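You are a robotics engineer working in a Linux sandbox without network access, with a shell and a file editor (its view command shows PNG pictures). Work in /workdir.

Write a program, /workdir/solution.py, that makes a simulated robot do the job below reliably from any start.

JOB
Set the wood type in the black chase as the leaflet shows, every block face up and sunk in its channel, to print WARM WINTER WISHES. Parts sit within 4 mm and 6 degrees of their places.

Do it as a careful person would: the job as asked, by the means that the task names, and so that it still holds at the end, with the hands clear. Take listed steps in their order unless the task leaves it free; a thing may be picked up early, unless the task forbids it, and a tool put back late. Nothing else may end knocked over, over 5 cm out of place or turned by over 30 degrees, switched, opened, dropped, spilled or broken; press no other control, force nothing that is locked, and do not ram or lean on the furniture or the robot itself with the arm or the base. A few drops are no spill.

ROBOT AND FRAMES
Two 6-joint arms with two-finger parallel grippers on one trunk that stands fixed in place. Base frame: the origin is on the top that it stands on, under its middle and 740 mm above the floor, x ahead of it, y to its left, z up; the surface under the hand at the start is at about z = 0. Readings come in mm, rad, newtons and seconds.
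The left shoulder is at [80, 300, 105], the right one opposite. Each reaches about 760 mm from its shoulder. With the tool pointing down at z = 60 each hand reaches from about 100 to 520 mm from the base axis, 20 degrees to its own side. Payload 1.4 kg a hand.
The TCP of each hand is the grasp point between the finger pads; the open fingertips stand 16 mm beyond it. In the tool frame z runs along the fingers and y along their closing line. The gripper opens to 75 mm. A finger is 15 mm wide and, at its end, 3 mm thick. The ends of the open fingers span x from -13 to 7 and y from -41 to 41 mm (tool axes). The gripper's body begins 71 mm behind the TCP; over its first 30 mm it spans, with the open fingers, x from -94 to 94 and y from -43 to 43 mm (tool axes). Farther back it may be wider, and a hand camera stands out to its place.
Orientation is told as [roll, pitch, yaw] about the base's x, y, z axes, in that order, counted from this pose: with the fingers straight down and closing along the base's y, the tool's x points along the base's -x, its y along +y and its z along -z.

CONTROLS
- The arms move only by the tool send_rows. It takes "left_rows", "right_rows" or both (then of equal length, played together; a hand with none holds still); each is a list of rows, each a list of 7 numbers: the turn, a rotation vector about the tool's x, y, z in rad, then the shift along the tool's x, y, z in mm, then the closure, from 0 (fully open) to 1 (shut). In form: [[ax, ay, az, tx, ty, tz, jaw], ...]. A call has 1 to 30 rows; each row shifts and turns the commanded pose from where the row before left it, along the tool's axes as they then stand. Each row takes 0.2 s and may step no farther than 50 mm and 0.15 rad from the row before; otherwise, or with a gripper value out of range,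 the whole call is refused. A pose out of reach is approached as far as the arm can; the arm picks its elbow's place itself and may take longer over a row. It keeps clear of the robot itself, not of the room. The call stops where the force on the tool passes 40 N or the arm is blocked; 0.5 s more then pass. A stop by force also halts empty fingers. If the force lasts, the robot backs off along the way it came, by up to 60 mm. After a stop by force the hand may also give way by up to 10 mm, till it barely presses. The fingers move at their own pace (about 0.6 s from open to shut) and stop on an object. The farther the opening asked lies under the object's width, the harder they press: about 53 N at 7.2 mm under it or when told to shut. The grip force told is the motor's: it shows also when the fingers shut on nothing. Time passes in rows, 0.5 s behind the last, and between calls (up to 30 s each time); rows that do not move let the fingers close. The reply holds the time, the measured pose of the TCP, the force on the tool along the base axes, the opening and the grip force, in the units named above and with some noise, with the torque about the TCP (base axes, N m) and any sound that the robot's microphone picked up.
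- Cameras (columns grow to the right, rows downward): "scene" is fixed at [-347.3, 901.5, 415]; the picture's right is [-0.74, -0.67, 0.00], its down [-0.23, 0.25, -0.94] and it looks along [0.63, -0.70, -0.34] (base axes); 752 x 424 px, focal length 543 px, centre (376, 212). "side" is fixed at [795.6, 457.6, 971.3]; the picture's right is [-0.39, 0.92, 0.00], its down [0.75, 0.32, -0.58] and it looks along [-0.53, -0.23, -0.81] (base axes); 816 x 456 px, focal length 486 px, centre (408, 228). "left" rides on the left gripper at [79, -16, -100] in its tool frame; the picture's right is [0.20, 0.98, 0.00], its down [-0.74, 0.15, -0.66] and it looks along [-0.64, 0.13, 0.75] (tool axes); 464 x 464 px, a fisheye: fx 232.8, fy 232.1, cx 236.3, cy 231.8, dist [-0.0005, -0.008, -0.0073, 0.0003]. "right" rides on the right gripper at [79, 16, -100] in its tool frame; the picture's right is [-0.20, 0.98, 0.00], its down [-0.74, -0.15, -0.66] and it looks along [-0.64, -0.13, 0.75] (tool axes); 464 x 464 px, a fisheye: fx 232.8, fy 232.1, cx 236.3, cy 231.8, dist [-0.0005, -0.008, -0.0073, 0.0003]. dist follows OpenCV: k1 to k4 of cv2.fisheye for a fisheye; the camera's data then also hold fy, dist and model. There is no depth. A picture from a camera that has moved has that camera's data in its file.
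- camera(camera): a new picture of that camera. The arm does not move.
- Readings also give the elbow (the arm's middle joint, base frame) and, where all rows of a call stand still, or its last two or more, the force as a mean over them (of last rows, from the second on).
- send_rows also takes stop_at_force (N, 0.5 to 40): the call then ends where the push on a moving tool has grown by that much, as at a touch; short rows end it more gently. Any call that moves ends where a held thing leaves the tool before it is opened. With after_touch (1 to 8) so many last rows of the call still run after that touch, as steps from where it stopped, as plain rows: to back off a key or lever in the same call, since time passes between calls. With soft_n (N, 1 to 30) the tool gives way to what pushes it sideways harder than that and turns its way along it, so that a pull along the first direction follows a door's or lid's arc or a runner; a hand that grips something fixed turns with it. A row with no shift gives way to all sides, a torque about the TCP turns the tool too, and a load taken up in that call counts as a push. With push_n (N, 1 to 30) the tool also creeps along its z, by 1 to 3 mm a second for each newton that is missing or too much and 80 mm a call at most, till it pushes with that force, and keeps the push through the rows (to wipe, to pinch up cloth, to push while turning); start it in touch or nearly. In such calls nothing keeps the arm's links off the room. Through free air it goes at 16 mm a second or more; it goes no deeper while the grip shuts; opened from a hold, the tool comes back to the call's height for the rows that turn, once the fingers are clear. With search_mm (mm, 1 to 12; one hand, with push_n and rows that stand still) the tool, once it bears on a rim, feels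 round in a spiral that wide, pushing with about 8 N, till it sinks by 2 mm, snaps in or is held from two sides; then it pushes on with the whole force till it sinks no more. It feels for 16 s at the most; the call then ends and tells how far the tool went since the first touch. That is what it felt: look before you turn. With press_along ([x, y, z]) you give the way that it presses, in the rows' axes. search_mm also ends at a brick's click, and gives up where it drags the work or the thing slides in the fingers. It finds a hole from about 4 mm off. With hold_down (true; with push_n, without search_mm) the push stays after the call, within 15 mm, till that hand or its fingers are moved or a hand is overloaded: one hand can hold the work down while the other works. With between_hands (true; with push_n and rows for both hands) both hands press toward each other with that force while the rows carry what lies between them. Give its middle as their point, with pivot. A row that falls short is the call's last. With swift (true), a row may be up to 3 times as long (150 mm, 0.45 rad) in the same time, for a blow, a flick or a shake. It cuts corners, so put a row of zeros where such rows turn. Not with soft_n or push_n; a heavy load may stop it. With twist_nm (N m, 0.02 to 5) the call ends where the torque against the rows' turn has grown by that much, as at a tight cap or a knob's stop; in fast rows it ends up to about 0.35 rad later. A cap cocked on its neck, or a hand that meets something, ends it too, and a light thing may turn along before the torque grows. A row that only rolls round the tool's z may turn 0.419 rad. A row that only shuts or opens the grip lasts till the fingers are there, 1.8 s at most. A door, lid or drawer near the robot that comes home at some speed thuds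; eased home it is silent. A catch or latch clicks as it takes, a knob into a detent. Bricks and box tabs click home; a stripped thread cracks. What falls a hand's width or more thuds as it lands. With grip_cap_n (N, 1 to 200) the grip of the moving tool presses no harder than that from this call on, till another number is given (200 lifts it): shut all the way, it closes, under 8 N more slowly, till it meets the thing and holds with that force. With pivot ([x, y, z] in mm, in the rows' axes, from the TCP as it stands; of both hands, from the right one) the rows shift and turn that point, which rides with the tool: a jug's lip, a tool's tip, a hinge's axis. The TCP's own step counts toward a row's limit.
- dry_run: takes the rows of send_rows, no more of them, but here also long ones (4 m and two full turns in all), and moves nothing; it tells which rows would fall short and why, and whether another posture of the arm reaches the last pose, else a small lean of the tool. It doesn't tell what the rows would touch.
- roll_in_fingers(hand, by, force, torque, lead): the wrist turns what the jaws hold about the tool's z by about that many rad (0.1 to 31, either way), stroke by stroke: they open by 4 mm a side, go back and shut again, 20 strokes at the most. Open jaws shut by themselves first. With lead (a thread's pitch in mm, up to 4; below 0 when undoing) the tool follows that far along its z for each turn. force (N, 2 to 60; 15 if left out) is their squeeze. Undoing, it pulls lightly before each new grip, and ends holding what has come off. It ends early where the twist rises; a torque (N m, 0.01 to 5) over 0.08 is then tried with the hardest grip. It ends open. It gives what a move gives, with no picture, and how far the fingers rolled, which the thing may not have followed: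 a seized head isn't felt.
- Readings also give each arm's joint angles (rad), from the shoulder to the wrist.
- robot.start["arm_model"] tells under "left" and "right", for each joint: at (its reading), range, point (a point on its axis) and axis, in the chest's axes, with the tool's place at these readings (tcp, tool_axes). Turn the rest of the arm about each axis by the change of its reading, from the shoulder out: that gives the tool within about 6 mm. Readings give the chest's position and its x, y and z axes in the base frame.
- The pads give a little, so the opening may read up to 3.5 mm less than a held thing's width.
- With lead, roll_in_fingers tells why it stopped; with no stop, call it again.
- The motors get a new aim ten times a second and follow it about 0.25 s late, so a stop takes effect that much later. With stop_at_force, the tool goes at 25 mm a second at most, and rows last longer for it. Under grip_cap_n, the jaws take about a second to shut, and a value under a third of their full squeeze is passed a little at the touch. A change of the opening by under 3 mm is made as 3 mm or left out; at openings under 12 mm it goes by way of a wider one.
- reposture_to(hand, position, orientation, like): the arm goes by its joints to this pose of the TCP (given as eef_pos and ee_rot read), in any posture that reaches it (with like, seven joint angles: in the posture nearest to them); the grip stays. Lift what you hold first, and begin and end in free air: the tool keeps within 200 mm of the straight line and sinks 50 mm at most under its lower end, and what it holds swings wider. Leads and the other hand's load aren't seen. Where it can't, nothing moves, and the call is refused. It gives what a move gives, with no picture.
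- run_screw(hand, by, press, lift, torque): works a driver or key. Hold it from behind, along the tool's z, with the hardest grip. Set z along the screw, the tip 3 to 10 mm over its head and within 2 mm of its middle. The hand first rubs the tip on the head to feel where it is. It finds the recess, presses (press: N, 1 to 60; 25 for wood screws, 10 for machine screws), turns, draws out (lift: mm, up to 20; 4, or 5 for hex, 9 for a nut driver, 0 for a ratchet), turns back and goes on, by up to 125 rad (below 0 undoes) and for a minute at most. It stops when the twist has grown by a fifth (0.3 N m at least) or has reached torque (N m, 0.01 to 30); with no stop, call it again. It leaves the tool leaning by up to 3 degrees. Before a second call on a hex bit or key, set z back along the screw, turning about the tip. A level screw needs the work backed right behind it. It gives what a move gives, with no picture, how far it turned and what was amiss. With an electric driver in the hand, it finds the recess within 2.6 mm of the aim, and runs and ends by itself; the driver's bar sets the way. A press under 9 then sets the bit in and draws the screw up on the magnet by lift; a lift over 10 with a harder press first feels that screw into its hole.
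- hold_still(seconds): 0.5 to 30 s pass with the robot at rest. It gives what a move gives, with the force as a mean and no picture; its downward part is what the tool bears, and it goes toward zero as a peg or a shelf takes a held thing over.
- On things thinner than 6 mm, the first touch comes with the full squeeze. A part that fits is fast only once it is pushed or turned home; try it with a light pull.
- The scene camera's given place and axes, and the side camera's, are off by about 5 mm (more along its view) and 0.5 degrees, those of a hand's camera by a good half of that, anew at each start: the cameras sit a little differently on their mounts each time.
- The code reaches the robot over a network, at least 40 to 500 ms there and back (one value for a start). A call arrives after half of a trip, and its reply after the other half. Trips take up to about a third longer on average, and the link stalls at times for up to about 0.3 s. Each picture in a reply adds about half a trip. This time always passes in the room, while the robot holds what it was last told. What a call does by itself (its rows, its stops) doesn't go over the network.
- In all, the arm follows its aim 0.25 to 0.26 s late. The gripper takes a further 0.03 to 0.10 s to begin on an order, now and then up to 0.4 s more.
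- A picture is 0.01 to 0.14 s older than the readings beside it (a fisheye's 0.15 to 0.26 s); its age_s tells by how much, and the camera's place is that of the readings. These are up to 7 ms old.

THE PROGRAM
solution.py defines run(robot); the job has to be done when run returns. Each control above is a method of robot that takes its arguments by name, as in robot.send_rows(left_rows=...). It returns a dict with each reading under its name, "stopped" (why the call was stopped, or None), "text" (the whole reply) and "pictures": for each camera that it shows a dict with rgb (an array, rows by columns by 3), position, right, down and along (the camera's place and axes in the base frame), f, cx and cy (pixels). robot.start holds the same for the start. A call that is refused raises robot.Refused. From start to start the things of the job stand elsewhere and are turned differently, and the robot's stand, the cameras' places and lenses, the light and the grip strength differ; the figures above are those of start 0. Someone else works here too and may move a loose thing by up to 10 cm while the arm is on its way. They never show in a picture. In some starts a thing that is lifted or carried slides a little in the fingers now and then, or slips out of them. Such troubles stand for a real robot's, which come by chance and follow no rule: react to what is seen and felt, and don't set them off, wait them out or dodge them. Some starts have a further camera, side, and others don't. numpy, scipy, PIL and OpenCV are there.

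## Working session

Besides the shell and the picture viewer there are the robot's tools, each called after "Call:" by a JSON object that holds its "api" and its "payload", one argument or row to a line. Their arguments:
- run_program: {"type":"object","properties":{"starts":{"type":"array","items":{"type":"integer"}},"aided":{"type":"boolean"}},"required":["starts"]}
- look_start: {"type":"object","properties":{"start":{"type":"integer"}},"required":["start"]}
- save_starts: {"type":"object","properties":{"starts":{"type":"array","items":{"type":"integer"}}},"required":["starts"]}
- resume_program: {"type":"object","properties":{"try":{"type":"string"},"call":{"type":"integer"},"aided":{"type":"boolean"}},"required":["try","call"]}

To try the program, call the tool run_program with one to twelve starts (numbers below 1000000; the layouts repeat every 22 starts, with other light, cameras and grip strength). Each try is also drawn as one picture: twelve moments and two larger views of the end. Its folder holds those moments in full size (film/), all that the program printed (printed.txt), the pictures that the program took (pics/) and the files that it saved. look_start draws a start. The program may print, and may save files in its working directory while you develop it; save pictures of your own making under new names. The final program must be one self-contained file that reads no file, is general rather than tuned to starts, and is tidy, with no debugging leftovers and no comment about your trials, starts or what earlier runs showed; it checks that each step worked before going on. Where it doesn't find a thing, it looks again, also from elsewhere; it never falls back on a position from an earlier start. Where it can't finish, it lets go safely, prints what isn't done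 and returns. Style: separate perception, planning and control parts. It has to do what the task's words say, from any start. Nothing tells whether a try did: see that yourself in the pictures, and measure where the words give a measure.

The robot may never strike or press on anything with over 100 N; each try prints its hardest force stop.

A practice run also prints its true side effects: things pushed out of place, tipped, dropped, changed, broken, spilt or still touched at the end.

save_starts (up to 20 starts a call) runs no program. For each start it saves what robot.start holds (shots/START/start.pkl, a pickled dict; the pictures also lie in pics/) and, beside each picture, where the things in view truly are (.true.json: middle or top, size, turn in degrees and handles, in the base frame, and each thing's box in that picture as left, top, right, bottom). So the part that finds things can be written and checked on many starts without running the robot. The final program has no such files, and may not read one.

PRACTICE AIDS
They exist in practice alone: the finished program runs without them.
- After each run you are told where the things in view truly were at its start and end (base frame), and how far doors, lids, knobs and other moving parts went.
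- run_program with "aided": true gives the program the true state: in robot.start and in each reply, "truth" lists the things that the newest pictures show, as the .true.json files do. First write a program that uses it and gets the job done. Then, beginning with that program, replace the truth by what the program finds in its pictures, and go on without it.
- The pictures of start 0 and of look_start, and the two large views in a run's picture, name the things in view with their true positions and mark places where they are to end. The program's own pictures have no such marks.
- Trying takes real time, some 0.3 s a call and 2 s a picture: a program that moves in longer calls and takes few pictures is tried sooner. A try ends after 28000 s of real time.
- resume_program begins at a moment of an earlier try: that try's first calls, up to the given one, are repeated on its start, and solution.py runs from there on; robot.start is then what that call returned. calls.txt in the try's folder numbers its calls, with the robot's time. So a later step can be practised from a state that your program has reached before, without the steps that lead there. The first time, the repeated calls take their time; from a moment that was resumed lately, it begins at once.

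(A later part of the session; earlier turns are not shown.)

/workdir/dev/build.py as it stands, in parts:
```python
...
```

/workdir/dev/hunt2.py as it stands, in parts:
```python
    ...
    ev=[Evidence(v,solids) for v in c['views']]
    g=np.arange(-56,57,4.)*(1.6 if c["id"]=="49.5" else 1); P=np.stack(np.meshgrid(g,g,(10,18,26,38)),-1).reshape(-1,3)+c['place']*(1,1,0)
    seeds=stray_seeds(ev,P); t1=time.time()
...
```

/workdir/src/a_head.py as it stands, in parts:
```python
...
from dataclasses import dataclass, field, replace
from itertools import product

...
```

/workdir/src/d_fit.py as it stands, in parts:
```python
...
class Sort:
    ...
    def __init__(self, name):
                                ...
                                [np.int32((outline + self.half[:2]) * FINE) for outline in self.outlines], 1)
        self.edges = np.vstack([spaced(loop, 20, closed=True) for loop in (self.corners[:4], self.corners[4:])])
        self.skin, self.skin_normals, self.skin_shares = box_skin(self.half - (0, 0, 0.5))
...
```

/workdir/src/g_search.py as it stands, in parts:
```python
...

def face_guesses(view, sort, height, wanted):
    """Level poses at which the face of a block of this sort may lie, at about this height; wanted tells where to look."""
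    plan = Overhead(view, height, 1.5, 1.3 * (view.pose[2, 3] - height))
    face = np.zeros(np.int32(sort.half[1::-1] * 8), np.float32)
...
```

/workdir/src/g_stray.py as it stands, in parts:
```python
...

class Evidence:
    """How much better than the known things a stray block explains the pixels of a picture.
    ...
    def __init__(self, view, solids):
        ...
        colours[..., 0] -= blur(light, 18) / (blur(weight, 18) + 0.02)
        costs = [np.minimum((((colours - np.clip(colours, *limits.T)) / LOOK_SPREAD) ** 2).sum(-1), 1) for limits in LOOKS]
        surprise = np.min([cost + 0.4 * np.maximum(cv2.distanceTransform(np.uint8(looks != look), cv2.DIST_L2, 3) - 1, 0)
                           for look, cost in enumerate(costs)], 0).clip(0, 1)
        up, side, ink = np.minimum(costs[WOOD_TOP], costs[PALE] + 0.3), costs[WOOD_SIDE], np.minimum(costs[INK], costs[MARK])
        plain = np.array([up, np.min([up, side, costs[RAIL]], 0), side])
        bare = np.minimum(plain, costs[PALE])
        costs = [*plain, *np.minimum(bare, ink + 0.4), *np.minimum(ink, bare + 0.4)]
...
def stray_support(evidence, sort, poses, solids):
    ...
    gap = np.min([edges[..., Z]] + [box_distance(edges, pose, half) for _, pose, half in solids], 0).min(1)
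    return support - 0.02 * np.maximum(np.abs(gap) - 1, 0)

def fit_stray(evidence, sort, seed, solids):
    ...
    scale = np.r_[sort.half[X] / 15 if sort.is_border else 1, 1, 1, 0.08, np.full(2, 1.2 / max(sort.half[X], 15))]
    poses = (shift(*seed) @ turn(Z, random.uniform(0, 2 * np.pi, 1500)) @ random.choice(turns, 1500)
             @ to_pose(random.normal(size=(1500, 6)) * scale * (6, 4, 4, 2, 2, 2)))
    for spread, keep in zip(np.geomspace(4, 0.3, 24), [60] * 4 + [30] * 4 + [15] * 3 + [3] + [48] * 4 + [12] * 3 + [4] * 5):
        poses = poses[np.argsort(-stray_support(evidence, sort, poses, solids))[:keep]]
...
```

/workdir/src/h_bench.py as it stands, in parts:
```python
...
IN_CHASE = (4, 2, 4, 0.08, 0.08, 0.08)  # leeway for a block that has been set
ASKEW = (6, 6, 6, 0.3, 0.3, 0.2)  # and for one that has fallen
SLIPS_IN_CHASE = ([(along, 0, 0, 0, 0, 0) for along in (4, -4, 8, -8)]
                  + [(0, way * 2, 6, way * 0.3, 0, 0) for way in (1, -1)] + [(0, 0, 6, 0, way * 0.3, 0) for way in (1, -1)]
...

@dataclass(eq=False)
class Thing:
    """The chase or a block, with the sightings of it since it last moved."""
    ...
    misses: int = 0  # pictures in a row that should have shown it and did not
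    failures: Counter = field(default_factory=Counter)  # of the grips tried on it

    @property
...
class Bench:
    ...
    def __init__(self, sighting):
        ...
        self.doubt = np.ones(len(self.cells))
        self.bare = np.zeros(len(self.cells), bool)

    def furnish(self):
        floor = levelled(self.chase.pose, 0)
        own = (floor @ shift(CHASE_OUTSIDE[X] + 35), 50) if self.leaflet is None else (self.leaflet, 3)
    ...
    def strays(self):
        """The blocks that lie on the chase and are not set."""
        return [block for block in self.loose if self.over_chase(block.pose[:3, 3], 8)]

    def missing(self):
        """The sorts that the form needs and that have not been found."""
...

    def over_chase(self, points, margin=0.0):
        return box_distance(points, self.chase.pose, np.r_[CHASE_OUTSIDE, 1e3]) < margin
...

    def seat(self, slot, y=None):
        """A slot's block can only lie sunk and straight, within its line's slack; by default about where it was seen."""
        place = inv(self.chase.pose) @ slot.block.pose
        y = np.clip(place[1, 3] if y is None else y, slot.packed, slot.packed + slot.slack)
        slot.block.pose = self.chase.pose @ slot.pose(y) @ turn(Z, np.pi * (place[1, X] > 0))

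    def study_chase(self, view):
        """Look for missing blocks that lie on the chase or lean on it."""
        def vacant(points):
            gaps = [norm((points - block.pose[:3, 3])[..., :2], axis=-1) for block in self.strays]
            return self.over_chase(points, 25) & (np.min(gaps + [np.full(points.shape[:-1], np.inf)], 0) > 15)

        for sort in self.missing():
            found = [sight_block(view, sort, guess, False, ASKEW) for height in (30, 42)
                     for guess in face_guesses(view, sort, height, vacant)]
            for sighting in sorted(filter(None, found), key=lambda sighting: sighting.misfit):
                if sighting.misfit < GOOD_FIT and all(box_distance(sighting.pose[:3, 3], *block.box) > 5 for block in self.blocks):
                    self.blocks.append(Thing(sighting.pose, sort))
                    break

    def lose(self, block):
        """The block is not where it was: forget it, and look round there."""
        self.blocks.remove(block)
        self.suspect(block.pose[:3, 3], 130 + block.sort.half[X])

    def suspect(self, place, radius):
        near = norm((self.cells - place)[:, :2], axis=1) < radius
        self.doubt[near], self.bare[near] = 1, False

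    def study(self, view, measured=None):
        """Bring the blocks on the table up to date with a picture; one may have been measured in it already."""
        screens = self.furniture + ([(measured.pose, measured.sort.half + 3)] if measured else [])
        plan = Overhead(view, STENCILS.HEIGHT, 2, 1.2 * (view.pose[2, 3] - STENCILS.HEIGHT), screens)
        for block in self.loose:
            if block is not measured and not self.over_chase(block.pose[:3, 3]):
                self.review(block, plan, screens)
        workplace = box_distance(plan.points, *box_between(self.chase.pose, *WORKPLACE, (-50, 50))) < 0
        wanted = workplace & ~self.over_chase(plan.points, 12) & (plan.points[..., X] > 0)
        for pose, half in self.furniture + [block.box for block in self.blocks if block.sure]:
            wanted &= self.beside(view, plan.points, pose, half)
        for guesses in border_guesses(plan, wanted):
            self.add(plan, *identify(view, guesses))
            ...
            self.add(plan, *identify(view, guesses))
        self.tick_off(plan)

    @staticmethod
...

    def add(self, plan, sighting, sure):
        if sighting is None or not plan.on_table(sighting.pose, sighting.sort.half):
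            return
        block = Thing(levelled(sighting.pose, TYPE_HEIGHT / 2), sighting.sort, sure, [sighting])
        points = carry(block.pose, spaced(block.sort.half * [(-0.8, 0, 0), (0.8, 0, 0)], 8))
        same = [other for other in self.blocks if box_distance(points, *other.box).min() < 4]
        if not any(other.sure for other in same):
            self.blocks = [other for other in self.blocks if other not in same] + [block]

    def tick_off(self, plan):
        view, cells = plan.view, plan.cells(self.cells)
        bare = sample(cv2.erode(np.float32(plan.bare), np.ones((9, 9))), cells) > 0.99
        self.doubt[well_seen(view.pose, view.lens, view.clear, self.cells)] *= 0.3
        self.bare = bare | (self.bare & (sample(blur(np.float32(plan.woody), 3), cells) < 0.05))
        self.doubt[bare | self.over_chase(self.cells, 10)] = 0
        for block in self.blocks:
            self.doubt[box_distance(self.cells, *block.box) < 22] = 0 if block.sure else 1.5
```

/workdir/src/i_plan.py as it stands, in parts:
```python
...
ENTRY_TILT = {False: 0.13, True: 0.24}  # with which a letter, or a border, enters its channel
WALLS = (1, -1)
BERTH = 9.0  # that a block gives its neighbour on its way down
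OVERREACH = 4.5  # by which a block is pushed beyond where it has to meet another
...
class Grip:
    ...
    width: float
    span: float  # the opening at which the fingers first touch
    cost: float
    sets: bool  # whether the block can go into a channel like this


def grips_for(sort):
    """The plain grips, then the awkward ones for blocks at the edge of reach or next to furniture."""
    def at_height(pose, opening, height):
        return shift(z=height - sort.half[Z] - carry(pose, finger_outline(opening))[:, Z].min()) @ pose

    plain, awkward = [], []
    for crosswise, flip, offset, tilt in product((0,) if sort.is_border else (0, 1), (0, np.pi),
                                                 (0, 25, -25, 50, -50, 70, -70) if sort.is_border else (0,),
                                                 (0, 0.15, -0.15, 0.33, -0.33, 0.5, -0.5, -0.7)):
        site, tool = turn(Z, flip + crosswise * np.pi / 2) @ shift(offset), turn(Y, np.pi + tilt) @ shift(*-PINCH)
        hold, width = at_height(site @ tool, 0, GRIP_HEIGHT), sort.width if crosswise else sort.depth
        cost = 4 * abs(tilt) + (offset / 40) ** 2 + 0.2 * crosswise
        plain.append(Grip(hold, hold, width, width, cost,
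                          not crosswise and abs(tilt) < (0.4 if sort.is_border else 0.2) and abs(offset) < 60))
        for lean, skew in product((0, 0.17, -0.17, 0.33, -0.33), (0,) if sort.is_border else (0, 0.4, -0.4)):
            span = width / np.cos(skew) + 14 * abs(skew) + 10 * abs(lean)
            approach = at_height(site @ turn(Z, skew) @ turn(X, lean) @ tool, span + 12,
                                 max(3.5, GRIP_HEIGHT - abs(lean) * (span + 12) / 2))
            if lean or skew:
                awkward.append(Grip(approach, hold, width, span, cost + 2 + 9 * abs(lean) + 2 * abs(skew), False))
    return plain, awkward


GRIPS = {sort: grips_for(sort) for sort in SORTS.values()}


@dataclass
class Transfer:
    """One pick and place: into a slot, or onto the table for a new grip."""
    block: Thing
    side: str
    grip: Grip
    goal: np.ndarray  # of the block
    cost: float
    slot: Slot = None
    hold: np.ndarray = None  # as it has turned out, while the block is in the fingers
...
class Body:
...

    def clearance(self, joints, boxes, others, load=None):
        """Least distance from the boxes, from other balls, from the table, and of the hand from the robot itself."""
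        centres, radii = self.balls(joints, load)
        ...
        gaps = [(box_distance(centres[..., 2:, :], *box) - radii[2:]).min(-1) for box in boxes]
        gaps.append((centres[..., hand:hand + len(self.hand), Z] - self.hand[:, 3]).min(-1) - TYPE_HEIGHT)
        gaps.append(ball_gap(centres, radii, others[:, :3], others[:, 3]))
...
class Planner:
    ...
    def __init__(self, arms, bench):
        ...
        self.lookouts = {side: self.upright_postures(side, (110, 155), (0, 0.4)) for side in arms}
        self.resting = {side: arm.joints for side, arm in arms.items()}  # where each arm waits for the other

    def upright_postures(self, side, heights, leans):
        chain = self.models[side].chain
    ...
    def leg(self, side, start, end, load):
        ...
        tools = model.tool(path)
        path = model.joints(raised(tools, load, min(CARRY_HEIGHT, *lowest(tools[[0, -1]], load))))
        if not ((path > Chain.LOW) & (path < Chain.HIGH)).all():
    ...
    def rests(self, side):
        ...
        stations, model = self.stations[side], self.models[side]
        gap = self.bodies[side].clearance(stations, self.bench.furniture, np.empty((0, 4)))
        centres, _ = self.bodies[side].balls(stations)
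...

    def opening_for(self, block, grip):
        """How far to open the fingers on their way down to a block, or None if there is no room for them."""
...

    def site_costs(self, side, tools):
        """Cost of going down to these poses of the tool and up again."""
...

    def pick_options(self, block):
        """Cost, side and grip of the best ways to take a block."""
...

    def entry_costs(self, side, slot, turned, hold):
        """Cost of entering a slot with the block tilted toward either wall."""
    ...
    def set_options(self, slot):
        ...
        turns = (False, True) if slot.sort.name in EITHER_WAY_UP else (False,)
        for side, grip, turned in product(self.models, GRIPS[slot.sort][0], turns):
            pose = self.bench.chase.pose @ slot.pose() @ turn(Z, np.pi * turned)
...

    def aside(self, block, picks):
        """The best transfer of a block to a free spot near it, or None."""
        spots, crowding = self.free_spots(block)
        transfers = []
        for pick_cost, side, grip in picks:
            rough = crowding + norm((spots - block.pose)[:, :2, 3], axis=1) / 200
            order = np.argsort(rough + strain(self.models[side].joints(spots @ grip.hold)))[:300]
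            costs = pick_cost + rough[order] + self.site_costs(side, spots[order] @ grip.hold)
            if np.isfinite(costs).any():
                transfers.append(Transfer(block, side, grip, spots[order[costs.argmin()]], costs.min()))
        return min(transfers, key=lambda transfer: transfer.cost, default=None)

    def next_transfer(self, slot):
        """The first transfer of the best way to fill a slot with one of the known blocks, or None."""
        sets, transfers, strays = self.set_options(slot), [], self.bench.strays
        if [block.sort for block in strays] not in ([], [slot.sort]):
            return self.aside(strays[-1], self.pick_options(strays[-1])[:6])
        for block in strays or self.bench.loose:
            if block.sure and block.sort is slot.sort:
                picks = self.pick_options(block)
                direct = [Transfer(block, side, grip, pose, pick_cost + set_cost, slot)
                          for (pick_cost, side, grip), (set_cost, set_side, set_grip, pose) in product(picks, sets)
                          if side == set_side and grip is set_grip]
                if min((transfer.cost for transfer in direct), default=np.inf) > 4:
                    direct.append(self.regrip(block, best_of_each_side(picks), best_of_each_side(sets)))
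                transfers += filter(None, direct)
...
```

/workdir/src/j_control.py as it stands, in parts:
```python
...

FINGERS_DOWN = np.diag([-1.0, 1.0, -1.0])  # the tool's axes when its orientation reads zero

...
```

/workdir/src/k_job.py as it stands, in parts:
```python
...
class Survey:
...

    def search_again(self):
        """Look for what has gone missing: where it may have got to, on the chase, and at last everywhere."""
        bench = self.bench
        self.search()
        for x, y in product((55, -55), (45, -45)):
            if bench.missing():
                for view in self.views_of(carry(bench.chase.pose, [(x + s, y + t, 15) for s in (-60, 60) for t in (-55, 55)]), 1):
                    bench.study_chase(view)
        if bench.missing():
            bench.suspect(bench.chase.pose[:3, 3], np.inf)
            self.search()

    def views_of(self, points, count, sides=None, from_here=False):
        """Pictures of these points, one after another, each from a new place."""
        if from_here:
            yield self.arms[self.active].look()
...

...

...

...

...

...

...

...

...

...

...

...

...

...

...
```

View /workdir/view/a.png

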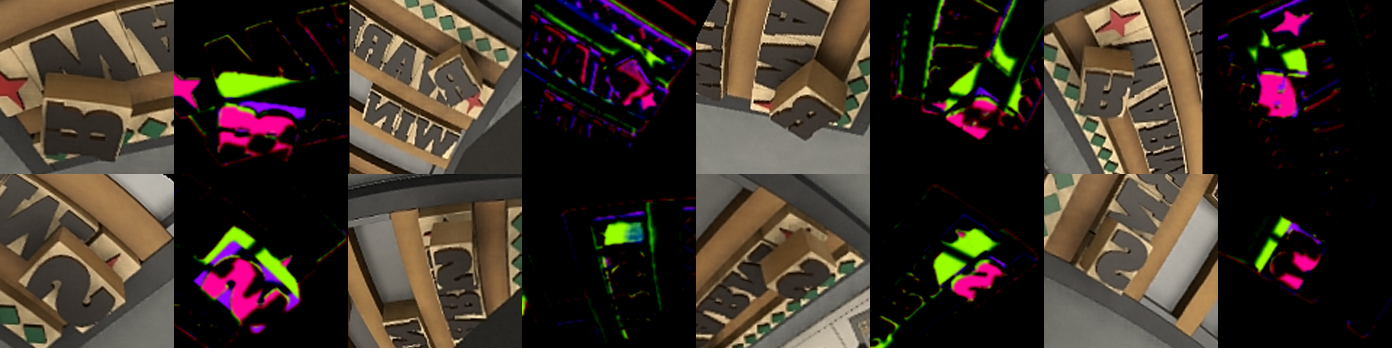

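```bash
cd /workdir/dev; cat > /tmp/e5.py <<'EOF'
from ed import *
between('g_stray.py','''        costs = [np.minimum((((colours''','''        up, side, ink''','''        costs, shaded = (look_costs(colours, LOOKS - np.float32([(darker, 0), (0, 0), (0, 0)])) for darker in (0, 0.5))
        costs[INK] = np.minimum(costs[INK], costs[MARK])
        away = np.array([cv2.distanceTransform(np.uint8(looks != look), cv2.DIST_L2, 3) for look in range(len(LOOKS))])
        surprise = (np.minimum(costs, shaded + 0.35) + 0.4 * np.maximum(away - 1, 0)).min(0).clip(0, 1)
''')
sub('g_stray.py','costs[WOOD_SIDE], np.minimum(costs[INK], costs[MARK])','costs[WOOD_SIDE], costs[INK]')
sub('g_stray.py','class Evidence:','''def look_costs(colours, looks):
    """Per look, from 0 to 1, how unlike it the colours are."""
    return np.array([(((colours - np.clip(colours, *limits.T)) / LOOK_SPREAD) ** 2).sum(-1) for limits in looks]).clip(0, 1)


class Evidence:''')
between('g_stray.py','''    poses = (shift(*seed)''','''    for spread, keep''','''    steps = random.normal(size=(4000, 6)) * scale * (7, 7, 7, 3, 3, 0)
    steps[::2, 3:] = 0
    poses = shift(*seed) @ turn(Z, random.uniform(0, 2 * np.pi, 4000)) @ random.choice(turns, 4000) @ to_pose(steps)
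    levels = [0] + [pose[2, 3] + half[Z] for look, pose, half in solids if look != ANYTHING]
    poses = shift(z=random.choice(np.unique(np.round(levels)), 4000) - carry(poses, sort.corners)[..., Z].min(1)) @ poses
''')
sub('d_fit.py','spaced(loop, 20, closed=True)','spaced(loop, 12, closed=True)')
sub('g_stray.py','support - 0.02 *','support - 0.03 *')
EOF
PYTHONPATH=. python3 /tmp/e5.py; python3 build.py; sed -i 's/c\["id"\]=="49.5"/c["id"] in ("49.5","53.5")/' hunt2.py
(python3 hunt2.py b 62,53 > o2.txt 2>&1 &); python3 hunt2.py a 46,49,55 2>&1 | tail -30 | cut -c1-80; sleep 5; cat o2.txt
```

```text
46.0 True = [0.9, 0.9, 0.9] z 24 tilt 88 ('true', 24.0, 90) 2 20s
46.1 False S [0.37, 0.05, 0.37] z 11 tilt 1 None 1 5s
46.2 True A [0.45, 0.46] z 20 tilt 35 ('true', 21.0, 27) 1 6s
46.3 False W [0.37, 0.37, 0.37] z 11 tilt 1 ('true', 12.0, 0) 1 12s
46.4 True I [0.33] z 15 tilt 2 ('true', 15.0, 0) 2 2s
46.5 False E [0.92] z 13 tilt 178 None 1 2s
46.6 True E [0.49, 0.65] z 20 tilt 148 None 2 4s
46.7 False T [0.85, 0.78] z 13 tilt 178 None 2 5s
49.0 True S [0.68] z 24 tilt 144 None 2 2s
49.1 False E [0.83] z 13 tilt 87 ('true', 13.0, 90) 1 2s
49.2 True A [0.54] z 20 tilt 50 ('true', 21.0, 37) 2 4s
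49.3 False W [0.9] z 13 tilt 178 ('true', 12.0, 180) 1 3s
49.4 True R [0.74] z 18 tilt 89 ('true', 18.0, 90) 1 2s
49.5 False I [0.71] z 10 tilt 94 None 1 2s
49.6 True H [0.3, 0.3] z 14 tilt 0 None 1 4s
49.7 False M [0.33, 0.33] z 13 tilt 1 ('true', 12.0, 0) 1 4s
55.0 True * [0.85] z 15 tilt 91 ('true', 15.0, 0) 1 1s
55.1 False N [0.71] z 19 tilt 86 ('true', 17.0, 90) 1 2s
55.2 True H [0.54] z 26 tilt 53 None 1 2s
55.3 False E [0.76] z 18 tilt 89 ('true', 17.0, 90) 1 1s
55.4 True W [0.65, 0.65] z 21 tilt 88 ('true', 20.0, 90) 1 4s
55.5 False W [0.92] z 13 tilt 178 None 1 2s
55.6 True T [0.64, 0.54] z 26 tilt 0 None 1 4s
55.7 False S [0.75, 0.77] z 17 tilt 85 None 1 2s
62.0 True R [0.32, 0.09, 0.21] z 35 tilt 15 ('true', 38.0, 0) 2 11s
62.1 False T [0.85] z 16 tilt 89 ('true', 14.0, 90) 2 2s
62.2 True W [0.63, 0.63] z 20 tilt 89 ('true', 20.0, 90) 1 6s
62.3 False H [0.37] z 11 tilt 2 None 1 3s
62.4 True S [0.38] z 37 tilt 1 None 2 2s
62.5 False S [0.44] z 11 tilt 0 None 2 2s
62.6 True I [0.91, 0.59] z 17 tilt 85 ('true', 18.0, 92) 1 3s
62.7 False E [0.66, 0.39] z 14 tilt 89 None 1 5s
53.0 True S [0.49] z 23 tilt 39 None 2 3s
53.1 False E [0.84] z 14 tilt 87 None 2 3s
53.2 True R [0.39, 0.39] z 26 tilt 0 ('true', 27.0, 0) 3 7s
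53.3 False N [0.4, 0.4] z 11 tilt 2 ('true', 12.0, 0) 2 5s
53.4 True W [0.42, 0.41] z 22 tilt 32 ('true', 22.0, 24) 2 7s
53.5 False E [0.1, 0.11] z 22 tilt 99 None 1 3s
53.6 True T [0.57] z 26 tilt 0 None 1 4s
53.7 False W [0.96] z 13 tilt 177 None 1 2s
```

```bash
cd /workdir/dev; cat > /tmp/e6.py <<'EOF'
from ed import *
sub('g_stray.py','''        plain = np.array([up, np.min([up, side, costs[RAIL]], 0), side])
''','''        plain = np.array([up, np.min([up, side, costs[RAIL]], 0) + 0.12, side])
''')
EOF
PYTHONPATH=. python3 /tmp/e6.py; python3 build.py; (python3 hunt2.py b 62,53 62.0 62.4 53.0 53.4 > o2.txt 2>&1 &); python3 hunt2.py a 46,49,55 46.2 49.0 49.2 55.2 2>&1 | tail -30 | cut -c1-80; sleep 8; cat o2.txt; python3 - <<'EOF'
from drops import *
for c in cases(['018_start53']):
    if c['id']=='53.5':
        ims=[]
        for v in c['views']:
            im=show(v); cv2.circle(im,np.int32(v.pixels(c['place'][None])[0]),5,(0,255,255),1); ims.append(cv2.resize(im,(348,348)))
        geo.save('a',geo.grid(ims,4)); print(c['place'])
EOF
```

```text
46.2 True A [0.43, 0.43] z 22 tilt 37 ('true', 21.0, 27) 1 7s
49.0 True S [0.64] z 23 tilt 148 None 1 2s
49.2 True A [0.5] z 22 tilt 46 ('true', 21.0, 37) 2 3s
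55.2 True H [0.46] z 25 tilt 52 None 2 3s
62.0 True R [0.3, -0.01, 0.28] z 35 tilt 15 ('true', 38.0, 0) 2 10s
62.4 True S [0.38] z 37 tilt 0 None 2 2s
53.0 True S [0.46] z 24 tilt 38 None 2 2s
53.4 True W [0.4, 0.4] z 22 tilt 23 ('true', 22.0, 24) 2 7s
[355.17 187.88  12.  ]
```

View /workdir/view/a.png

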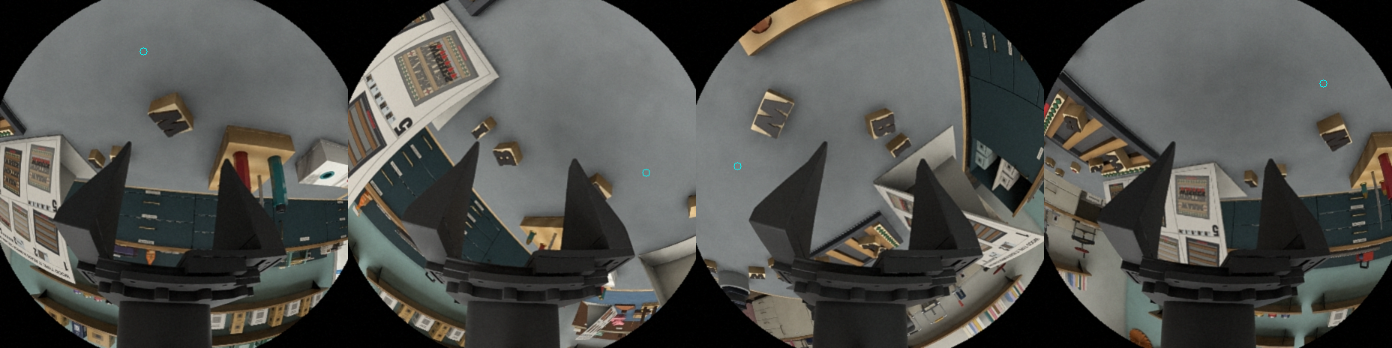

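```bash
cd /workdir/dev; cat > /tmp/e7.py <<'EOF'
from ed import *
# ---- perception
between('g_search.py','\n\ndef face_guesses',None,'')
sub('h_bench.py','''ASKEW = (6, 6, 6, 0.3, 0.3, 0.2)  # and for one that has fallen
''','')
sub('h_bench.py','''    failures: Counter = field(default_factory=Counter)  # of the grips tried on it
''','''    fallen: bool = False  # it may lie any way up, and is only roughly measured
''')
sub('h_bench.py','''        self.bare = np.zeros(len(self.cells), bool)
''','''        self.bare = np.zeros(len(self.cells), bool)
        self.clues = np.zeros(len(self.cells))  # how likely a fallen block lies there
        self.searched = False  # since a block was last lost
''')
sub('h_bench.py','''        """The blocks that lie on the chase and are not set."""
        return [block for block in self.loose if self.over_chase(block.pose[:3, 3], 8)]
''','''        """The blocks that have fallen, or lie on the chase and are not set."""
        return [block for block in self.loose if block.fallen or self.over_chase(block.pose[:3, 3], 8)]
''')
between('h_bench.py','    def missing(self)','    def over_chase','''    def stock(self):
        """Per sort, how many more blocks have been found than the form needs."""
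        stock = Counter(block.sort for block in self.blocks if block.sure)
        stock.subtract(slot.sort for slot in self.slots)
        return stock

    def missing(self):
        return -self.stock()

''')
between('h_bench.py','    def seat(self','    def study(self','''    def seat(self, slot, y=None):
        """A slot's block can only lie sunk and straight, behind those before it; by default about where it was seen."""
        place = inv(self.chase.pose) @ slot.block.pose
        y = np.clip(place[1, 3] if y is None else y, slot.packed, slot.channel_end - slot.sort.half[X])
        slot.block.pose = self.chase.pose @ slot.pose(y) @ turn(Z, np.pi * (place[1, X] > 0))

    def find_fallen(self, views, place):
        """A missing block that these pictures show about a place, however it lies, or None."""
        surplus, loose = +self.stock(), self.loose
        solids = (chase_solids(self.chase.pose) + [(ANYTHING, *box) for box in self.furniture]
                  + [(block.sort, *block.box) for block in self.blocks
                     if block.sure and not (block.sort in surplus and block in loose)])
        evidence = []
        for view in views:
            chase = sight_chase(view, self.chase.pose, self.blocks)
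            evidence.append(Evidence(replace(view, pose=self.chase.pose @ inv(chase.relative)) if chase else view, solids))
        steps = np.arange(-110, 111, 4)
        points = np.stack(np.meshgrid(place[X] + steps, place[Y] + steps, (10, 18, 26, 38)), -1).reshape(-1, 3)
        fits = [(*fit_stray(evidence, sort, seed, solids), sort)
                for seed in stray_seeds(evidence, points[self.in_workplace(points)]) for sort in self.missing()]
        support, pose, sort = max(fits, key=lambda fit: fit[0], default=(0, None, None))
        return Thing(pose, sort, fallen=True) if support > 0.24 else None

    def in_workplace(self, points):
        return (box_distance(points, *box_between(self.chase.pose, *WORKPLACE, (-50, 50))) < 0) & (points[..., X] > 0)

    def near(self, place, radius):
        return norm((self.cells - place)[:, :2], axis=1) < radius

    def lose(self, block):
        """The block is not where it was: forget it, and look round there."""
        self.blocks.remove(block)
        near = self.near(block.pose[:3, 3], 130 + block.sort.half[X])
        self.doubt[near], self.bare[near], self.searched = 1, False, False
        self.clues[self.near(block.pose[:3, 3], 0.75 * self.CELL)] = 2

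    def forget_table(self):
        self.blocks = [block for block in self.blocks if block.fallen or self.over_chase(block.pose[:3, 3], 8)]
        self.doubt[:], self.bare[:] = 1, False

''')
between('h_bench.py','''        for block in self.loose:
            if block is not measured and not''','''        for guesses in border_guesses''','''        for block in self.loose:
            if block is not measured and block not in self.strays:
                self.review(block, plan, screens)
        wanted = self.in_workplace(plan.points) & ~self.over_chase(plan.points, 12)
        for pose, half in self.furniture + [block.box for block in self.blocks if block.sure]:
            wanted &= self.beside(view, plan.points, pose, half)
''')
sub('h_bench.py','''        self.tick_off(plan)
''','''        self.tick_off(plan, wanted)
''')
between('h_bench.py','    def add(self',None,'''    def add(self, plan, sighting, sure):
        if sighting and plan.on_table(sighting.pose, sighting.sort.half):
            block = Thing(levelled(sighting.pose, TYPE_HEIGHT / 2), sighting.sort, sure, [sighting])
            if not any(other.sure for other in self.overlapping(block)):
                self.admit(block)

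    def overlapping(self, block):
        points = carry(block.pose, spaced(block.sort.half * [(-0.8, 0, 0), (0.8, 0, 0)], 8))
        return [other for other in self.loose if box_distance(points, *other.box).min() < (0 if block.fallen else 4)]

    def admit(self, block):
        """Take a block into the list, in the stead of those that were thought to lie in its place."""
        self.blocks = [other for other in self.blocks if other not in self.overlapping(block)] + [block]

    def tick_off(self, plan, wanted):
        """Note where the table is bare, where it needs another look, and where wood lies that is no known block."""
        view, cells = plan.view, plan.cells(self.cells)
        bare = sample(cv2.erode(np.float32(plan.bare), np.ones((9, 9))), cells) > 0.99
        self.doubt[well_seen(view.pose, view.lens, view.clear, self.cells)] *= 0.3
        self.bare = bare | (self.bare & (sample(blur(np.float32(plan.woody), 3), cells) < 0.05))
        self.doubt[bare | self.over_chase(self.cells, 10)] = 0
        wood = sample(blur(np.float32(plan.woody & wanted), 4), cells)
        self.clues = np.where(wood > 0.3, np.maximum(self.clues, wood), self.clues * ~(bare & (self.clues <= 1)))
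        for block in self.blocks:
            gap = box_distance(self.cells, *block.box)
            self.doubt[gap < 22] = 0 if block.sure else 1.5
            self.clues[(gap < 22) & (self.clues <= 1)] *= not block.sure
''')
# ---- planning
between('i_plan.py','''    span: float''','''@dataclass
class Transfer''','''    span: float  # the opening at which the fingers first touch
    site: np.ndarray  # the axes of the block as it lies: z up, y from finger to finger
    back: float  # how far the tool has to draw back along itself to be clear of the block
    cost: float
    sets: bool  # whether the block can go into a channel like this


WAYS_UP = np.array([turn(X, k * np.pi / 2) for k in range(4)] + [turn(Y, k * np.pi / 2) for k in (1, 3)]).round()


def grips_on(block):
    return grips_for(block.sort, (block.pose @ WAYS_UP[:4 if block.sort.is_border else 6])[:, 2, Z].argmax())


@cache
def grips_for(sort, way_up):
    """The plain grips, then the awkward ones for blocks at the edge of reach or next to furniture."""
    def at_depth(pose, opening, depth):
        pose = shift(z=height / 2 - depth - carry(pose, finger_outline(opening))[:, Z].min()) @ pose
        return site @ pose, (depth + 6) / -pose[2, Z]

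    plain, awkward = [], []
    for crosswise, flip, offset, tilt in product((0,) if sort.is_border else (0, 1), (0, np.pi),
                                                 (0, 25, -25, 50, -50, 70, -70) if sort.is_border else (0,),
                                                 (0, 0.15, -0.15, 0.33, -0.33, 0.5, -0.5, -0.7)):
        site = WAYS_UP[way_up] @ turn(Z, flip + crosswise * np.pi / 2).round()
        _, width, height = 2 * sort.half @ np.abs(site[:3, :3])
        depth, tool = np.clip(height - GRIP_HEIGHT, 8.5, 14), turn(Y, np.pi + tilt) @ shift(*-PINCH)
        hold, back = at_depth(shift(offset) @ tool, 0, depth)
        cost = 4 * abs(tilt) + (offset / 40) ** 2 + 0.2 * crosswise
        sets = not (way_up or crosswise) and abs(tilt) < (0.4 if sort.is_border else 0.2) and abs(offset) < 60
        plain.append(Grip(hold, hold, width, width, site, back, cost, sets))
        for lean, skew in product((0, 0.17, -0.17, 0.33, -0.33), (0,) if sort.is_border else (0, 0.4, -0.4)):
            span = width / np.cos(skew) + 14 * abs(skew) + 10 * abs(lean)
            approach, back = at_depth(shift(offset) @ turn(Z, skew) @ turn(X, lean) @ tool, span + 12,
                                      min(height - 3.5, depth + abs(lean) * (span + 12) / 2))
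            if lean or skew:
                awkward.append(Grip(approach, hold, width, span, site, back, cost + 2 + 9 * abs(lean) + 2 * abs(skew), False))
    return plain, awkward


def rolls_for(grip):
    """Leans at which a held block may be put down, each with its cost. Leaning, it comes to rest a quarter turn on."""
    _, across, up = grip.site[2, :3]
    if up > 0.5:
        return [(0, 0)]
    return [(0, 12)] + [(way * ROLL, 0) for way in (1, -1) if up < -0.5 or way * across > 0.5]


''')
sub('a_head.py','from itertools','from functools import cache\nfrom itertools')
sub('i_plan.py','''WALLS = (1, -1)
''','''ROLL = 1.12  # the lean of the hand at which a block that is let go falls onto its next side
WALLS = (1, -1)
''')
sub('i_plan.py','''    def clearance(self, joints, boxes, others, load=None):
        """Least distance from the boxes, from other balls, from the table, and of the hand from the robot itself."""''',
'''    def clearance(self, joints, boxes, others=np.empty((0, 4)), load=None, floor=TYPE_HEIGHT):
        """Least distance from the boxes and from other balls, and of the hand from a floor and the robot itself."""''')
sub('i_plan.py','.min(-1) - TYPE_HEIGHT)','.min(-1) - floor)')
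sub('i_plan.py','clearance(stations, self.bench.furniture, np.empty((0, 4)))','clearance(stations, self.bench.furniture)')
sub('i_plan.py','min(CARRY_HEIGHT, *lowest(tools[[0, -1]], load))','min(1.5 * CARRY_HEIGHT, *lowest(tools[[0, -1]], load))')
sub('i_plan.py','''  # where each arm waits for the other
''','''  # where each arm waits for the other
        self.failures = Counter()  # by side and grip, for the slot in hand
''')
between('i_plan.py','    def opening_for','    def site_costs','''    def reach_for(self, block, grip):
        """The tool's pose round a block, kept off the chase, and how far to open the fingers; None if they have no room."""
        tool, top = block.pose @ grip.approach, carry(block.pose, block.sort.corners)[:, Z].max()
        boxes = [other.box for other in self.bench.blocks
                 if other is not block and box_distance(tool[:3, 3], *other.box) < 90]
        reaches = []
        for spare in (18, 12, 8):
            points = carry(tool, finger_outline(grip.span + spare))
            lift = (np.where(self.bench.over_chase(points, 2), CHASE_TOP + 1.5, 2) - points[:, Z]).max(initial=0)
            points[:, Z] += lift
            deep_enough = top - points[:, Z].min() > (3 if block.fallen else 5)
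            if deep_enough and all(box_distance(points, *box).min() > 2 for box in boxes):
                reaches.append(((18 - spare) / 10 + lift / 3, shift(z=lift) @ tool, min(grip.span + spare, FULL_OPENING)))
        return min(reaches, key=lambda reach: reach[0], default=None)

''')
sub('i_plan.py','''"""The tool's pose round a block, kept off the chase, and how far to open the fingers; None if they have no room."""''','''"""Cost, pose (kept off the chase) and opening with which the fingers go round a block; None if they have no room."""''')
between('i_plan.py','    def pick_options','    def entry_costs','''    def rolling_costs(self, side, block, tools):
        """Likewise for a leaning hand, which comes down lower than the blocks stand."""
        boxes = [other.box for other in self.bench.blocks if other is not block] + [self.bench.chase_box]
        joints = self.models[side].joints(np.stack([tools, tools @ shift(z=-25)]))
        cost = self.site_costs(side, shift(z=TYPE_HEIGHT + 10) @ tools) + strain(joints).max(0)
        able = np.isfinite(cost)
        gap = self.bodies[side].clearance(joints[:, able], boxes + self.bench.furniture, floor=-3).min(0)
        cost[able] += np.where(gap > 6, np.clip(1 - gap / 15, 0, 1) * 2, np.inf)
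        return cost

    def pick_options(self, block):
        """Cost, side and grip of the best ways to take a block."""
        options = []
        for grips in grips_on(block):
            for side in self.models:
                costs = self.site_costs(side, block.pose @ np.array([grip.approach for grip in grips]))
                costs += [grip.cost + 3 * self.failures[side, grip] for grip in grips]
                for i in np.argsort(costs)[:min(30, np.isfinite(costs).sum())]:
                    reach = self.reach_for(block, grips[i])
                    options += [(costs[i] + reach[0], side, grips[i])] if reach else []
            if any(cost < 6 for cost, _, _ in options):
                break
        return sorted(options, key=lambda option: option[0])

''')
sub('i_plan.py','GRIPS[slot.sort][0]','grips_for(slot.sort, 0)[0]')
between('i_plan.py','    def aside(self','        for block in strays or','''    def aside(self, block, picks):
        """The best transfer of a block to a free spot near it, rolled on toward face up if need be, or None."""
        spots, crowding = self.free_spots(block)
        rough, best = crowding + norm((spots - block.pose)[:, :2, 3], axis=1) / 200, None
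        for pick_cost, side, grip in picks:
            for lean, lean_cost in rolls_for(grip):
                lying = turn(X, lean) @ inv(grip.site)
                goals = spots @ shift(z=-TYPE_HEIGHT / 2 - carry(lying, block.sort.corners)[:, Z].min()) @ lying
                costs = pick_cost + lean_cost + rough
                bound = costs + strain(self.models[side].joints(goals @ grip.hold))
                order = np.argsort(bound)[:min(800, (bound < (best.cost if best else np.inf)).sum())]
                if len(order):
                    tools = goals[order] @ grip.hold
                    costs = costs[order] + (self.rolling_costs(side, block, tools) if lean else self.site_costs(side, tools))
                    if costs.min() < (best.cost if best else np.inf):
                        best = Transfer(block, side, grip, goals[order[costs.argmin()]], costs.min())
        return best

    def next_transfer(self, slot):
        """The first transfer of the best way to fill a slot with one of the known blocks, or None."""
        sets, transfers, strays = self.set_options(slot), [], self.bench.strays
        if strays and (len(strays) > 1 or strays[0].fallen or strays[0].sort is not slot.sort):
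            asides = (self.aside(block, self.pick_options(block)[:24]) for block in strays[::-1])
            return next(filter(None, asides), None)
''')
# ---- job
between('k_job.py','    def search_again','    def call_on','''    def search_again(self):
        """Look for what has gone missing: where it was lost, round there, on the chase, and at last everywhere."""
        bench = self.bench
        for widen in (None, None, bench.suspect_chase, bench.forget_table):
            if widen and bench.missing():
                widen()
            while bench.missing() and bench.clues.any():
                self.hunt(bench.cells[bench.clues.argmax()])
            self.search()
        while bench.missing() and bench.clues.any():
            self.hunt(bench.cells[bench.clues.argmax()])
        bench.searched, bench.clues[:] = True, 0

    def hunt(self, place):
        """Look at a place from all round for a missing block, and once more if that lies off to the side."""
        bench, places, block = self.bench, [place], None
        reach = 70 if SORTS["="] in bench.missing() else 40
        while len(places) < 3 and bench.missing():
            views = []
            for view in self.views_of(places[-1] + [(0, 0, 0), (reach, 0, 0), (-reach, 0, 0), (0, reach, 0), (0, -reach, 0)], 4):
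                bench.study(view)
                if not bench.missing():
                    return
                views.append(view)
            block = bench.find_fallen(views, places[-1]) if len(views) > 1 else None
            if block is None or norm((block.pose[:3, 3] - places[-1])[:2]) < 35:
                break
            places.append(block.pose[:3, 3])
        if block:
            bench.admit(block)
        for place in places:
            bench.clues[bench.near(place, 70)] = 0

    def views_of(self, points, count, sides=None, from_here=False):
        """Pictures of these points, one after another, each from a new direction."""
        if from_here:
            yield self.arms[self.active].look()
        taken = []
        for side in sides or (self.active, OTHER[self.active]):
            lookouts, seen = self.planner.prospects(side, points, 1.2)
            rays = self.models[side].camera(lookouts)[:, :3, 3] - points.mean(0)
            costs = norm(rays, axis=1) + norm(rays[:, :2], axis=1) / 2 - 500 * seen.mean(1)
            costs[seen.mean(1) < 0.5] = np.inf
            rays /= norm(rays, axis=1, keepdims=True)
            for _ in range(count + 4):
                alike = (rays @ np.reshape(taken, (-1, 3)).T).max(1, initial=0)
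                totals = costs + 900 * alike + 30 * norm(lookouts - self.arms[side].joints, axis=1)
                if len(taken) == count or not np.isfinite(totals[alike < 0.96]).any():
                    break
                best = np.where(alike < 0.96, totals, np.inf).argmin()
                costs[norm(lookouts - lookouts[best], axis=1) < 0.4] = np.inf
                if self.go_to(self.call_on(side), lookouts[best]):
                    taken.append(rays[best])
                    yield self.arms[side].look()

''')
sub('h_bench.py','''    def forget_table''','''    def suspect_chase(self):
        self.clues[self.over_chase(self.cells, -30)] = 0.2

    def forget_table''')
between('k_job.py','    TRIES = 12','    def set_aside','''    TRIES = 20  # transfers for one slot

    def set_form(self):
        tries = Counter()
        while True:
            slot = next((slot for slot in self.bench.slots if slot.block is None), None)
            if slot is None:
                if self.proof():
                    return
            elif tries[slot] >= self.TRIES:
                raise Setback(f"the {slot.name} could not be set")
            else:
                tries[slot] += self.work_on(slot)

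    def work_on(self, slot):
        """Take one step toward filling a slot; gives how much of a try that was."""
        bench, transfer = self.bench, None
        try:
            if bench.missing() and not bench.searched:
                self.search_again()
            transfer = self.planner.next_transfer(slot)
            if transfer is None:
                self.look_anew()
                return 4
            self.carry_out(transfer)
            if slot.block:
                self.planner.failures.clear()
            if slot.block and slot.closes_line and slot.before and slot.slack > 3:
                self.justify([other for other in bench.slots if other.x == slot.x])
        except Setback as setback:
            print(f"{slot.name}: {setback}; trying again")
            self.recover(transfer)
            if isinstance(setback, Jammed) and slot.before:
                self.reinspect(slot.before)
            return 0.25 if isinstance(setback, Blocked) else 1
        return 1

    def look_anew(self):
        """No way is seen to go on: measure the strays again, or else look over the table afresh."""
        for block in self.bench.strays:
            self.bench.lose(block)
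        if not self.bench.missing():
            self.bench.forget_table()
        self.search_again()

    def carry_out(self, transfer):
        arm = self.call_on(transfer.side)
        if transfer.block.fallen or self.locate(arm, transfer.block, transfer.grip):
            self.pick_up(arm, transfer)
            if transfer.slot:
                self.insert(arm, transfer)
                self.inspect(transfer.slot, transfer.block)
            else:
                self.put_down(arm, transfer)

    def recover(self, transfer):
        """After a setback: get the hand clear and empty, with no block dropped."""
        arm = self.arms[self.active]
        if transfer:
            self.planner.failures[transfer.side, transfer.grip] += 1
        for attempt in range(6):
            try:
                if transfer and transfer.load and arm.opening < EMPTY:
                    transfer.block.pose, transfer.hold = arm.tool @ transfer.load[1], None
                    transfer.block.fallen = True
                load = transfer and transfer.load
                if not load and arm.closure == 1 and arm.opening > EMPTY:
                    arm.set_opening(arm.opening + 12)
                arm.glide(raised(arm.tool, load, CARRY_HEIGHT * (1 if load else 2)), touches=True)
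                arm.anchor()
                if load and arm.opening > EMPTY:
                    (self.set_aside if attempt < 4 else self.let_go)(arm, transfer)
                elif load:
                    continue
                if transfer and transfer.block.fallen and transfer.block in self.bench.blocks:
                    self.bench.lose(transfer.block)
                return arm.set_opening(FULL_OPENING)
            except Setback as setback:
                print(f"While clearing the hand: {setback}")
        raise Setback("the hand cannot be cleared")

''')
between('k_job.py','    def let_go','    def hover','''    def let_go(self, arm, transfer):
        """Lower the held block onto whatever is under it."""
        block, bench = transfer.block, self.bench
        outline = carry(arm.tool @ inv(transfer.hold), block.sort.edges) * (1, 1, 0)
        under = [pose[2, 3] + half[Z] for pose, half in [bench.chase_box] + [other.box for other in bench.blocks if other is not block]
                 if box_distance(outline, pose, half * (1, 1, 9)).min() < 0]
        arm.glide(shift(z=max(under, default=0) - lowest(arm.tool, transfer.load)) @ arm.tool, touches=True)
        block.pose, block.fallen, transfer.hold = arm.tool @ inv(transfer.hold), True, None
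        self.release(arm, transfer.grip)

''')
between('k_job.py','    def take_hold','    def pick_up','''    def take_hold(self, arm, block, grip):
        """Lower the fingers round a block and shut them; gives the tool's pose in the block's frame."""
        reach = self.planner.reach_for(block, grip)
        if reach is None:
            raise Blocked("there is no room for the fingers")
        _, tool, opening = reach
        poised, top = tool @ shift(z=-grip.back), carry(block.pose, block.sort.corners)[:, Z].max()
        if norm((arm.tool - poised)[:3, 3]) > 28 or block.fallen:
            self.hover(arm, shift(z=12) @ poised)
        arm.set_opening(opening)
        arm.glide(poised)
        if norm(arm.settle(poised, 3, 4, free=True)) > 5:
            raise Setback("the hand does not come to rest over the block")
        arm.glide(tool, touches=block.fallen or self.bench.over_chase(tool[:3, 3]))
        miss = arm.settle(tool, 2)
        if norm(miss[:2]) > 4 or miss[Z] > np.clip(top - lowest(tool) - 6.5, 2, 6):
            raise Setback("the fingers did not get down beside the block")
        arm.set_opening(0)
        self.check_hold(arm, grip)
        return grip.hold @ shift(*(inv(block.pose @ grip.approach) @ arm.tool)[:3, 3] * (1, 0, 1))

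''')
between('k_job.py','    def put_down','    def insert','''    def put_down(self, arm, transfer):
        bench, block = self.bench, transfer.block
        if block.fallen:
            self.hover(arm, transfer.goal @ transfer.hold, transfer.load)
            self.check_hold(arm, transfer.grip)
        else:
            bench.study(self.bring(arm, transfer)[0], block)
        outline = carry(transfer.goal, block.sort.edges)
        if any(box_distance(outline, *other.box).min() < 8 for other in bench.blocks if other is not block):
            raise Setback("the spot for the block is taken")
        tool, doubt = transfer.goal @ transfer.hold, 2 * block.fallen
        arm.glide(shift(z=3 + doubt) @ tool)
        arm.glide(shift(z=-0.5 - doubt) @ tool, touches=True)
        block.pose, transfer.hold = levelled(arm.tool @ inv(transfer.hold), TYPE_HEIGHT / 2), None
        self.release(arm, transfer.grip)
        if block.fallen:
            bench.lose(block)

    @staticmethod
    def release(arm, grip):
        arm.set_opening(grip.width + 12)
        drawn_back = arm.tool @ shift(z=-np.array([4, 12, 20]))
        arm.move([*drawn_back, blend(drawn_back[-1], raised(drawn_back[-1]), 0.6), raised(drawn_back[-1])], rest=0, touches=True)
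        arm.set_opening(FULL_OPENING)

''')
sub('k_job.py','raise Setback("the block does not go in")','raise Jammed("the block does not go in")')
sub('k_job.py','''    def justify(self''','''    def reinspect(self, slot):
        block, slot.block = slot.block, None
        with suppress(Setback):
            self.inspect(slot, block)

    def justify(self''')
sub('j_control.py','''FINGERS_DOWN =''','''class Jammed(Setback):
    """Something is in the way in a channel."""


FINGERS_DOWN =''')
EOF
PYTHONPATH=. python3 /tmp/e7.py; python3 build.py; grep -n "GRIPS\|opening_for\|suspect(\|ASKEW\|\.failures" ../src/*.py | cut -c1-150; python3 p1.py 0 6 14 | cut -c1-250
```

```text
../src/i_plan.py:186:        self.failures = Counter()  # by side and grip, for the slot in hand
../src/i_plan.py:317:                costs += [grip.cost + 3 * self.failures[side, grip] for grip in grips]
../src/k_job.py:222:                self.planner.failures.clear()
../src/k_job.py:255:            self.planner.failures[transfer.side, transfer.grip] += 1
0 220 [[206.0, 355.0], [206.0, -355.0]] =l =r *l Wl Arl Rl Ml{-1} *l Wl Il Nrl Tl El Rl Wll Il7l s h e s 11
6 220 [[206.0, 355.0], [206.0, -355.0]] =l =rl *l Wl Al Rl Ml *rl Wl Il Nl Tl El Rl8l Wrl Il s h e s 10
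14 208 [[206.0, 355.0], [206.0, -355.0]] =l =rl *l Wl Arl Rl Ml *rl Wl Il Nl Tl El Rl14l Wl Il9l s h e s 9
```

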